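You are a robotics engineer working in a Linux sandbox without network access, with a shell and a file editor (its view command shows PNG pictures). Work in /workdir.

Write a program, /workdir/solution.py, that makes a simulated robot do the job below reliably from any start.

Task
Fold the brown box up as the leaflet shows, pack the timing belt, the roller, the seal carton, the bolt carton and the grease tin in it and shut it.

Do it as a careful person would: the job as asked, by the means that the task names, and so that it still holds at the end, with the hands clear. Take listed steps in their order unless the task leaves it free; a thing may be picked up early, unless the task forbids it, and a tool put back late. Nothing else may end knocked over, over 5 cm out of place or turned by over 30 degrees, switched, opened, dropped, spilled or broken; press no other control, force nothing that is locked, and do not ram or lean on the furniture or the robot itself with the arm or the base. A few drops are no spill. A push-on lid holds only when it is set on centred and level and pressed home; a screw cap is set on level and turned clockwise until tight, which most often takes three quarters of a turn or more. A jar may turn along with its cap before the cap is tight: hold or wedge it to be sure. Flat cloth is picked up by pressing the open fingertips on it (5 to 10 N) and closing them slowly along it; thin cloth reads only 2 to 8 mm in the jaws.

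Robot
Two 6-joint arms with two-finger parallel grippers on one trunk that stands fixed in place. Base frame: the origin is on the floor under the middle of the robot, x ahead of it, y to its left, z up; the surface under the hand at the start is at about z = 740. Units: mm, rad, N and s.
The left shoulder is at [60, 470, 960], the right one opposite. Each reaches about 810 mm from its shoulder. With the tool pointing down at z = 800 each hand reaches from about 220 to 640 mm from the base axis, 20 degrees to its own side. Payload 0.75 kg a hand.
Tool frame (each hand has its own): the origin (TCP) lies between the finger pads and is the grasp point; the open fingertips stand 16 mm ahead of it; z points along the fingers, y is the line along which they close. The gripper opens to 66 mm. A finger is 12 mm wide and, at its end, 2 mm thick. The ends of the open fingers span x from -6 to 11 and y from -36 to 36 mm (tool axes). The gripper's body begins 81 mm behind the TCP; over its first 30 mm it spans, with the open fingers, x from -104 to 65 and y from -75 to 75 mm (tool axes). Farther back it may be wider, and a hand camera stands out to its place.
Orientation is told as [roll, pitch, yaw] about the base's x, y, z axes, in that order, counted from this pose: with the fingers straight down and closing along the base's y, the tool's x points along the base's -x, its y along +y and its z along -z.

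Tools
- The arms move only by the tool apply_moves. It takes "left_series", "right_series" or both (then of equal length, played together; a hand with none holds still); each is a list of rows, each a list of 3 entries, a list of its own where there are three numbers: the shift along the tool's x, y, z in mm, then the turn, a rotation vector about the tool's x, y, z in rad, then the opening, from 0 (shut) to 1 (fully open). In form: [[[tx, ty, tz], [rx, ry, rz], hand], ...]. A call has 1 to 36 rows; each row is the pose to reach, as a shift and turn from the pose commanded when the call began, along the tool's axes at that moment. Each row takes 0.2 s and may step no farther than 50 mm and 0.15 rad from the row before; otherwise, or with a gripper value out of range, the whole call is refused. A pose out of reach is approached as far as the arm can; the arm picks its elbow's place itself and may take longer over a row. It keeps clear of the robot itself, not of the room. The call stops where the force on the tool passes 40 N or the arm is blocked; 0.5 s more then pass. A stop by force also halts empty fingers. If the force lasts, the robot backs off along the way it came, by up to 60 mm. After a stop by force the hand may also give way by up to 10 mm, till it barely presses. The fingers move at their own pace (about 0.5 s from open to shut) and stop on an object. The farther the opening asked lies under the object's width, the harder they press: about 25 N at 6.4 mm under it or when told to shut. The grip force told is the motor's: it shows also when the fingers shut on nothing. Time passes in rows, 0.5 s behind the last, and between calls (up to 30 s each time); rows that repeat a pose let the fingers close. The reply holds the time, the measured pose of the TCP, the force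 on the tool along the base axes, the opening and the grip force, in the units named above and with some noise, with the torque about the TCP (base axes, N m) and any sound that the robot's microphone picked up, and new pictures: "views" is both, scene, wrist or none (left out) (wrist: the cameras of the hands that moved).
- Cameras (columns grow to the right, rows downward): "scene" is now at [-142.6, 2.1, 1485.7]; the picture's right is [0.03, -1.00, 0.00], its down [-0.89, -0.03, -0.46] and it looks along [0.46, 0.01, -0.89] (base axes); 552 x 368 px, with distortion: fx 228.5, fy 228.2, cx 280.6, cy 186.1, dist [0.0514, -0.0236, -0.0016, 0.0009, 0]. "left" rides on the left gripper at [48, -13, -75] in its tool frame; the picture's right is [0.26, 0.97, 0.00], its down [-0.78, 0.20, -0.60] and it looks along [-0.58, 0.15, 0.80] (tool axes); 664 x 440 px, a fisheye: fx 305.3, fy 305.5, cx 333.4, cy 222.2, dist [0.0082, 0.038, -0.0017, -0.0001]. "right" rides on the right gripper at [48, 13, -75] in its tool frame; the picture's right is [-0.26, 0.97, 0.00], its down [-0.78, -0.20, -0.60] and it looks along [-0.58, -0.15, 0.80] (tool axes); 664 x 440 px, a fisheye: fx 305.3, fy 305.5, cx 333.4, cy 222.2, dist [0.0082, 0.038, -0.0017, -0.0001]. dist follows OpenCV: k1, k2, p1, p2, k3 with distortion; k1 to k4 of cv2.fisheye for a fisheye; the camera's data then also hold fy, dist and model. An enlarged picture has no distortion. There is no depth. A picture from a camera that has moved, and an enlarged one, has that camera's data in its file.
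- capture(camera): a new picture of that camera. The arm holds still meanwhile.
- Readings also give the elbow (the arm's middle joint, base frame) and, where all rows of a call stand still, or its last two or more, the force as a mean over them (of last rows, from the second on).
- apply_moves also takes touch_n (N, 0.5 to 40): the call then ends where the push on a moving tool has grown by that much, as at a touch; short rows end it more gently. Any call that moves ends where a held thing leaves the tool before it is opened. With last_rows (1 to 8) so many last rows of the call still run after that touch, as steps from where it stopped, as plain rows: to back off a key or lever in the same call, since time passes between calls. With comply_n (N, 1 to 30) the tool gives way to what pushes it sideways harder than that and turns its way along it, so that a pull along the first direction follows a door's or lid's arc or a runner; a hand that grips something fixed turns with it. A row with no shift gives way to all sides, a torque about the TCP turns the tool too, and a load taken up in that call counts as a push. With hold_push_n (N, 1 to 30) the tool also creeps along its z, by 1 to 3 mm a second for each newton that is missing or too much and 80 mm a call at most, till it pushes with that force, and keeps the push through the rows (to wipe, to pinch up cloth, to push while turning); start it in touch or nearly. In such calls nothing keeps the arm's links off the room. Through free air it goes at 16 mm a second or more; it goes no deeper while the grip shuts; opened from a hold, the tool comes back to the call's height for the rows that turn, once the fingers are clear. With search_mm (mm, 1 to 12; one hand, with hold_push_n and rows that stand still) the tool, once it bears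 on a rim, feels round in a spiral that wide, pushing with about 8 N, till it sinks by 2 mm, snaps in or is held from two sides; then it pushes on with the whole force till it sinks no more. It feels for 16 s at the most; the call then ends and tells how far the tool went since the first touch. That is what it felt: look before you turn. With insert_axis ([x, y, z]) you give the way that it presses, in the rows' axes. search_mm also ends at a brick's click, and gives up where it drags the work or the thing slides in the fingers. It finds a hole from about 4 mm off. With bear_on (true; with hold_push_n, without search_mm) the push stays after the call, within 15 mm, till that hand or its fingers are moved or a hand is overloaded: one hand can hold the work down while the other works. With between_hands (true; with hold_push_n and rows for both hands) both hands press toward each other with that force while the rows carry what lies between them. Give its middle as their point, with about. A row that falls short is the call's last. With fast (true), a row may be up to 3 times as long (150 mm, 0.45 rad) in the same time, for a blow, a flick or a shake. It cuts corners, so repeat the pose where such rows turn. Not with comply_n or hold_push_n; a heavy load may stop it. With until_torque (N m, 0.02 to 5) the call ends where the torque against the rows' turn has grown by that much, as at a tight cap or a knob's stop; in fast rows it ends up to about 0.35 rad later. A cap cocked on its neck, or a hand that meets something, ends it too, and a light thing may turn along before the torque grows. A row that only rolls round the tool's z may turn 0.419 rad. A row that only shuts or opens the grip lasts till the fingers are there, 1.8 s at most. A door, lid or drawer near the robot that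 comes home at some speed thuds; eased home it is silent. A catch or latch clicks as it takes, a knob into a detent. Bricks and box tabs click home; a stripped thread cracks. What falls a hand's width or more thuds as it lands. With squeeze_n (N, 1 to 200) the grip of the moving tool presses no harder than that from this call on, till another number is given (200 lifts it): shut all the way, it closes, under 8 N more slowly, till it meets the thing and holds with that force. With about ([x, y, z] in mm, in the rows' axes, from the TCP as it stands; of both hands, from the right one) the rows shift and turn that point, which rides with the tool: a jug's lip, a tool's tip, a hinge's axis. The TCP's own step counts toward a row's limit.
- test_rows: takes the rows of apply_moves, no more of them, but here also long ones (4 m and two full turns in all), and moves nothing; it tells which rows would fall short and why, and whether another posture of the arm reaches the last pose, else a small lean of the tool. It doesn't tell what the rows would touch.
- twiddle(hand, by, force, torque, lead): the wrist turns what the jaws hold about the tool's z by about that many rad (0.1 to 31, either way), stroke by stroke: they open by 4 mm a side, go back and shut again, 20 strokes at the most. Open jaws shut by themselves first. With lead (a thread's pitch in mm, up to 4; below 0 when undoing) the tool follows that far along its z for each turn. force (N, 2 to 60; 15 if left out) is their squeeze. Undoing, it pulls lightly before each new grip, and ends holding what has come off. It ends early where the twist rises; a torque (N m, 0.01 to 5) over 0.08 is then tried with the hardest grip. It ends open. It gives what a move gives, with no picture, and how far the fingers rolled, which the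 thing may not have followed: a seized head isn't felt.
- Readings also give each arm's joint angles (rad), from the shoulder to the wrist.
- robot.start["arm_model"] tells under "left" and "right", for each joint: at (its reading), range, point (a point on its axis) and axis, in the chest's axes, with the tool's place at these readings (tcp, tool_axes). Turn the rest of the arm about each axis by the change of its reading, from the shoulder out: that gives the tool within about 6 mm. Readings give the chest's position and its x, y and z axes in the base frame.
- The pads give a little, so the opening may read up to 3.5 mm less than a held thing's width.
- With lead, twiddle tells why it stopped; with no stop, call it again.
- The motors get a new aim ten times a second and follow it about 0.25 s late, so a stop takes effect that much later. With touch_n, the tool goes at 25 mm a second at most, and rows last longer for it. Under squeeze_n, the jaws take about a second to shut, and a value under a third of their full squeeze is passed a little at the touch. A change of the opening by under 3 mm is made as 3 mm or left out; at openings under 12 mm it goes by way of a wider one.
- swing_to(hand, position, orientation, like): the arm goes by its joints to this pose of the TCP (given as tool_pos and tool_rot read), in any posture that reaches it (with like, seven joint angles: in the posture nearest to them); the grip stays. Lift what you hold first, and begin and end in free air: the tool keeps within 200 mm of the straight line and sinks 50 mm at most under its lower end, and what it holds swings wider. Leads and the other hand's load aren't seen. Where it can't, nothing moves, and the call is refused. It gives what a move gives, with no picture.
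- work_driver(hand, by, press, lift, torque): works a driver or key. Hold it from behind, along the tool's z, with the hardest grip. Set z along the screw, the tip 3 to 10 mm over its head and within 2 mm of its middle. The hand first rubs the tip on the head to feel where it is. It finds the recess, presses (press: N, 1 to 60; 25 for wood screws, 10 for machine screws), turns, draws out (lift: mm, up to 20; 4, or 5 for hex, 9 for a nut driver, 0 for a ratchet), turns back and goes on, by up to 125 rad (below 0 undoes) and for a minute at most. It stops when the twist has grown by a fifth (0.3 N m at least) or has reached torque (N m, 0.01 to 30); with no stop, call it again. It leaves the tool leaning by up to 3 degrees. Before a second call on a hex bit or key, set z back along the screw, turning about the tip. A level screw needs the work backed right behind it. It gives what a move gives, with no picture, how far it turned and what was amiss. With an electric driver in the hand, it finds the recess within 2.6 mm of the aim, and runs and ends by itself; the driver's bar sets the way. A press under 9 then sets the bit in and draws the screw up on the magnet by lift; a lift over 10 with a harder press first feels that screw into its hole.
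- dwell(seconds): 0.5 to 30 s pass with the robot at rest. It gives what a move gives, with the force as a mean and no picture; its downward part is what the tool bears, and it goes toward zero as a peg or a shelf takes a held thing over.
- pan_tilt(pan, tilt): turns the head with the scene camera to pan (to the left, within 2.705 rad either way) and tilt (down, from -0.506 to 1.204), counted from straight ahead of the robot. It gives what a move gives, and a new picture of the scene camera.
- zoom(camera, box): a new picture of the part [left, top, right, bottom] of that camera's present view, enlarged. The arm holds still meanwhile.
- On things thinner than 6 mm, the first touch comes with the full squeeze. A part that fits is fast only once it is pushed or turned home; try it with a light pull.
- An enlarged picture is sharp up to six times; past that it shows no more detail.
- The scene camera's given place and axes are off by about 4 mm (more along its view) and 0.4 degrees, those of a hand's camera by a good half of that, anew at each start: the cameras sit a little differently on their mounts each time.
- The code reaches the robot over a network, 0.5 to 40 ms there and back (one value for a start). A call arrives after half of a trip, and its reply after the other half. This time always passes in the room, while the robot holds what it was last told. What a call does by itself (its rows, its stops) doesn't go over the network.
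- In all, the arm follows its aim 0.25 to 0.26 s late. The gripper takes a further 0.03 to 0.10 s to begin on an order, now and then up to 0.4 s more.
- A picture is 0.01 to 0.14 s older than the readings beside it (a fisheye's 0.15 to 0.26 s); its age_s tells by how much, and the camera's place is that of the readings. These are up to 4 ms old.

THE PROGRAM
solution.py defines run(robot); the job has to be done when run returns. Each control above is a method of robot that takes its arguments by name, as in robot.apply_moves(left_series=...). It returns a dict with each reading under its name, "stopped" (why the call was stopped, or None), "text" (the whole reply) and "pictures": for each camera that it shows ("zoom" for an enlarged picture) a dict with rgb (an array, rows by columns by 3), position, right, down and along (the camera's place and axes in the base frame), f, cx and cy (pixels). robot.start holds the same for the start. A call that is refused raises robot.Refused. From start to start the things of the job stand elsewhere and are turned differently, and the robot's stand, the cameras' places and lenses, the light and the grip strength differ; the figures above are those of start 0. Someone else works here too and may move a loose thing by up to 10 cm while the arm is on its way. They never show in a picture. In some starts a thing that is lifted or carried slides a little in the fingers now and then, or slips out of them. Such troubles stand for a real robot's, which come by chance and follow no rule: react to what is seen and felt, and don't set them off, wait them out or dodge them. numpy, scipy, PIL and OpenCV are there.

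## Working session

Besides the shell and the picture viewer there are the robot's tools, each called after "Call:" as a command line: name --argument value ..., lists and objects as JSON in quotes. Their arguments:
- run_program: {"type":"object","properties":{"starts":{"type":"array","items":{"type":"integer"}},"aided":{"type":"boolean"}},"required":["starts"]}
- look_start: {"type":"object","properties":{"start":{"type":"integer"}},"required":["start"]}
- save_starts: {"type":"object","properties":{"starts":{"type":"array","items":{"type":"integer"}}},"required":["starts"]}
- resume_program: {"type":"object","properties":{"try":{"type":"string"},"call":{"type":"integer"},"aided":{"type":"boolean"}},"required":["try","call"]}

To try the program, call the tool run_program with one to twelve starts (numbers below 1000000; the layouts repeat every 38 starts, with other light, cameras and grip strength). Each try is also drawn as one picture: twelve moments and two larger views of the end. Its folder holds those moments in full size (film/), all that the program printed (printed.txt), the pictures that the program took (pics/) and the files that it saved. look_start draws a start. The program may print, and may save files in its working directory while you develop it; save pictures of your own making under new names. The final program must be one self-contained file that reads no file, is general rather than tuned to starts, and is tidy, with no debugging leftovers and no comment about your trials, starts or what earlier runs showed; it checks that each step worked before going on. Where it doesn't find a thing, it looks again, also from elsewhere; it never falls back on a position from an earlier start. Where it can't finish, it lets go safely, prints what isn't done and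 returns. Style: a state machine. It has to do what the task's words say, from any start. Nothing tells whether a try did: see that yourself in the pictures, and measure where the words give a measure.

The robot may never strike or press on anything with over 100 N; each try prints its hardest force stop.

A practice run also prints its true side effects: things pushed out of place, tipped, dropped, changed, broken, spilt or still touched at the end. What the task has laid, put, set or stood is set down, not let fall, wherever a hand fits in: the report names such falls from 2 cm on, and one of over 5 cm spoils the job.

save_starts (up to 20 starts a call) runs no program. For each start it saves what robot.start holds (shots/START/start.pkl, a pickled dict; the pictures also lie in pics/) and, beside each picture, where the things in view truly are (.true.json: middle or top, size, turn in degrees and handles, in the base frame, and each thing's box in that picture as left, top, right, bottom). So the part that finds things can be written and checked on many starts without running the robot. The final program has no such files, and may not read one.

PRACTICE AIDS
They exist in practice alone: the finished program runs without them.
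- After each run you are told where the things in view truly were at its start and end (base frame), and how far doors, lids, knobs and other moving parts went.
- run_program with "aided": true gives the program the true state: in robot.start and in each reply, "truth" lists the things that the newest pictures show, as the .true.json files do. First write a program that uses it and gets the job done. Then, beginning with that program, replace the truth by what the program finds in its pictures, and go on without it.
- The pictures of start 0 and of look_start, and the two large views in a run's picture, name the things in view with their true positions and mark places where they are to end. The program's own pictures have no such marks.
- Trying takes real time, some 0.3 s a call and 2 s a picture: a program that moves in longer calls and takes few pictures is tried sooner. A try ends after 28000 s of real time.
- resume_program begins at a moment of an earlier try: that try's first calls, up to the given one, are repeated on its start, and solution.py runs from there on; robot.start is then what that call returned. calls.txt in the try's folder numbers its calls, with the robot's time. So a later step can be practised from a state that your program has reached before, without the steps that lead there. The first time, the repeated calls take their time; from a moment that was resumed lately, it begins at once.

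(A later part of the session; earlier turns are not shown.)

View /workdir/dev/sheet_179.png

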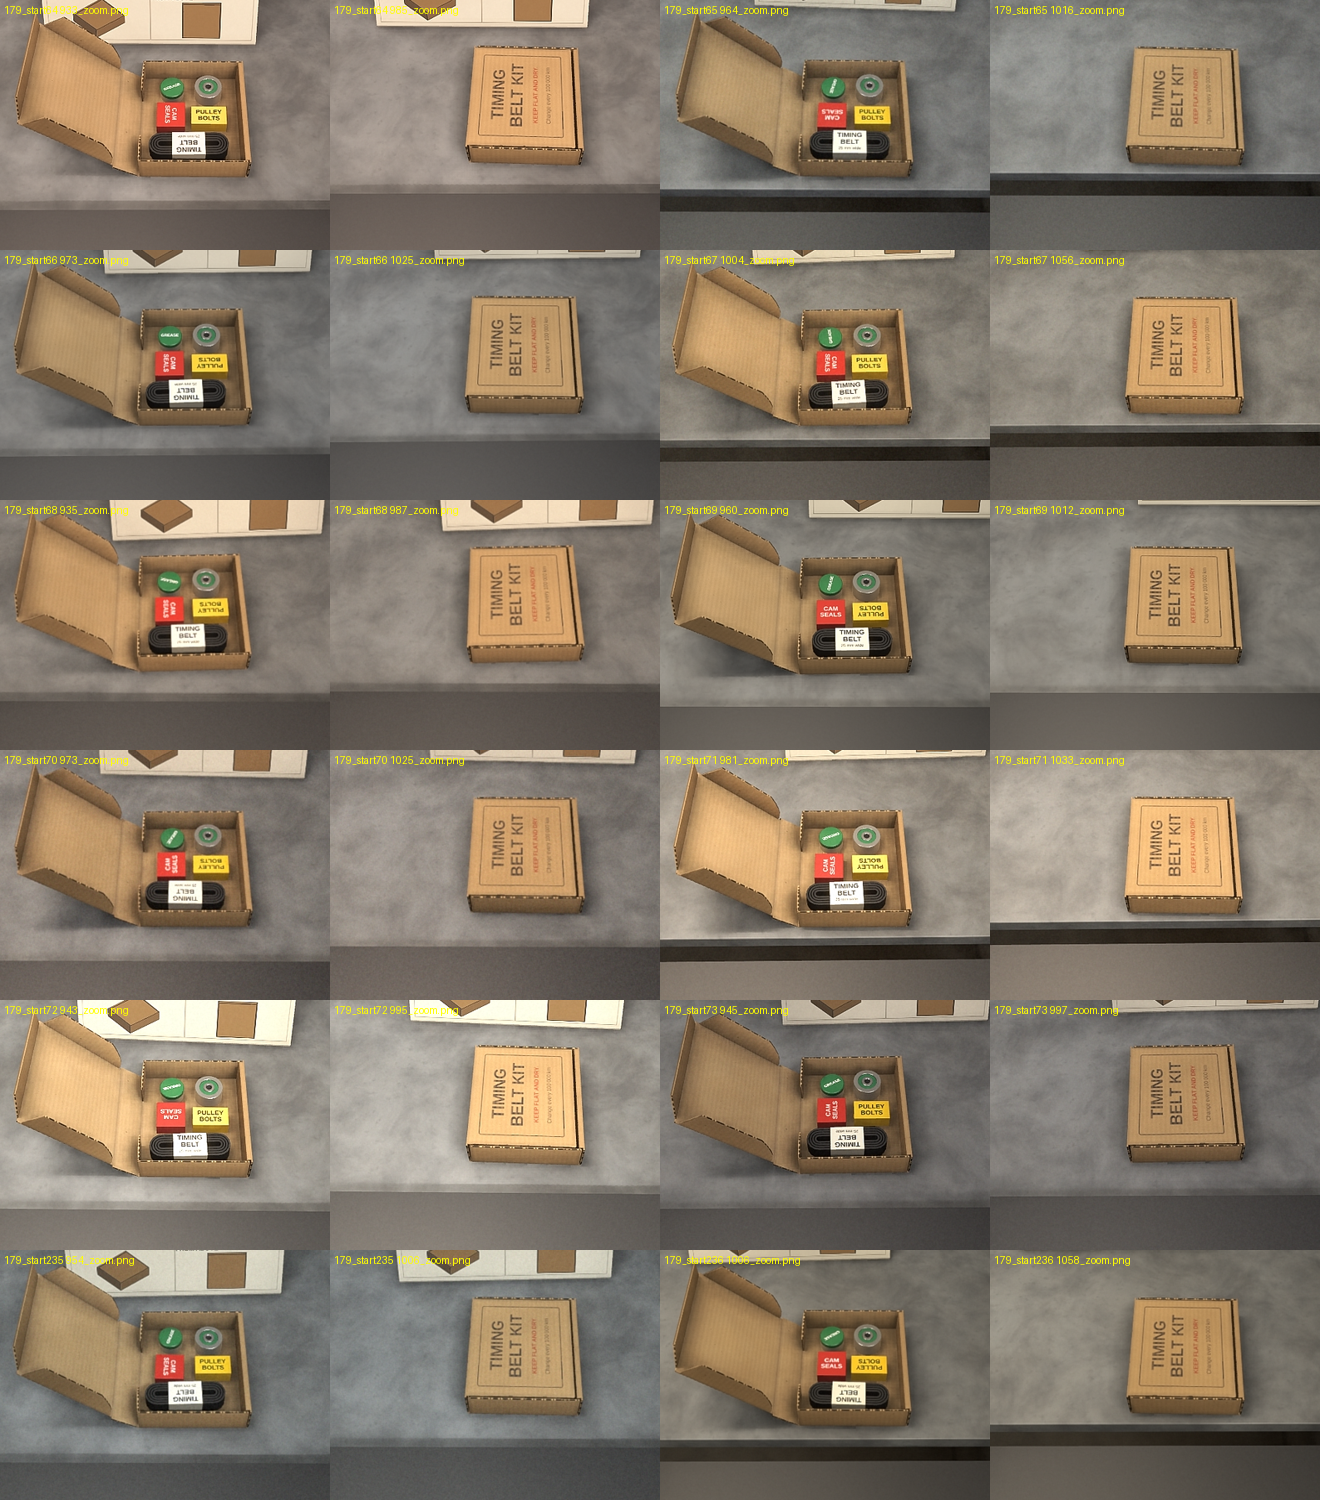

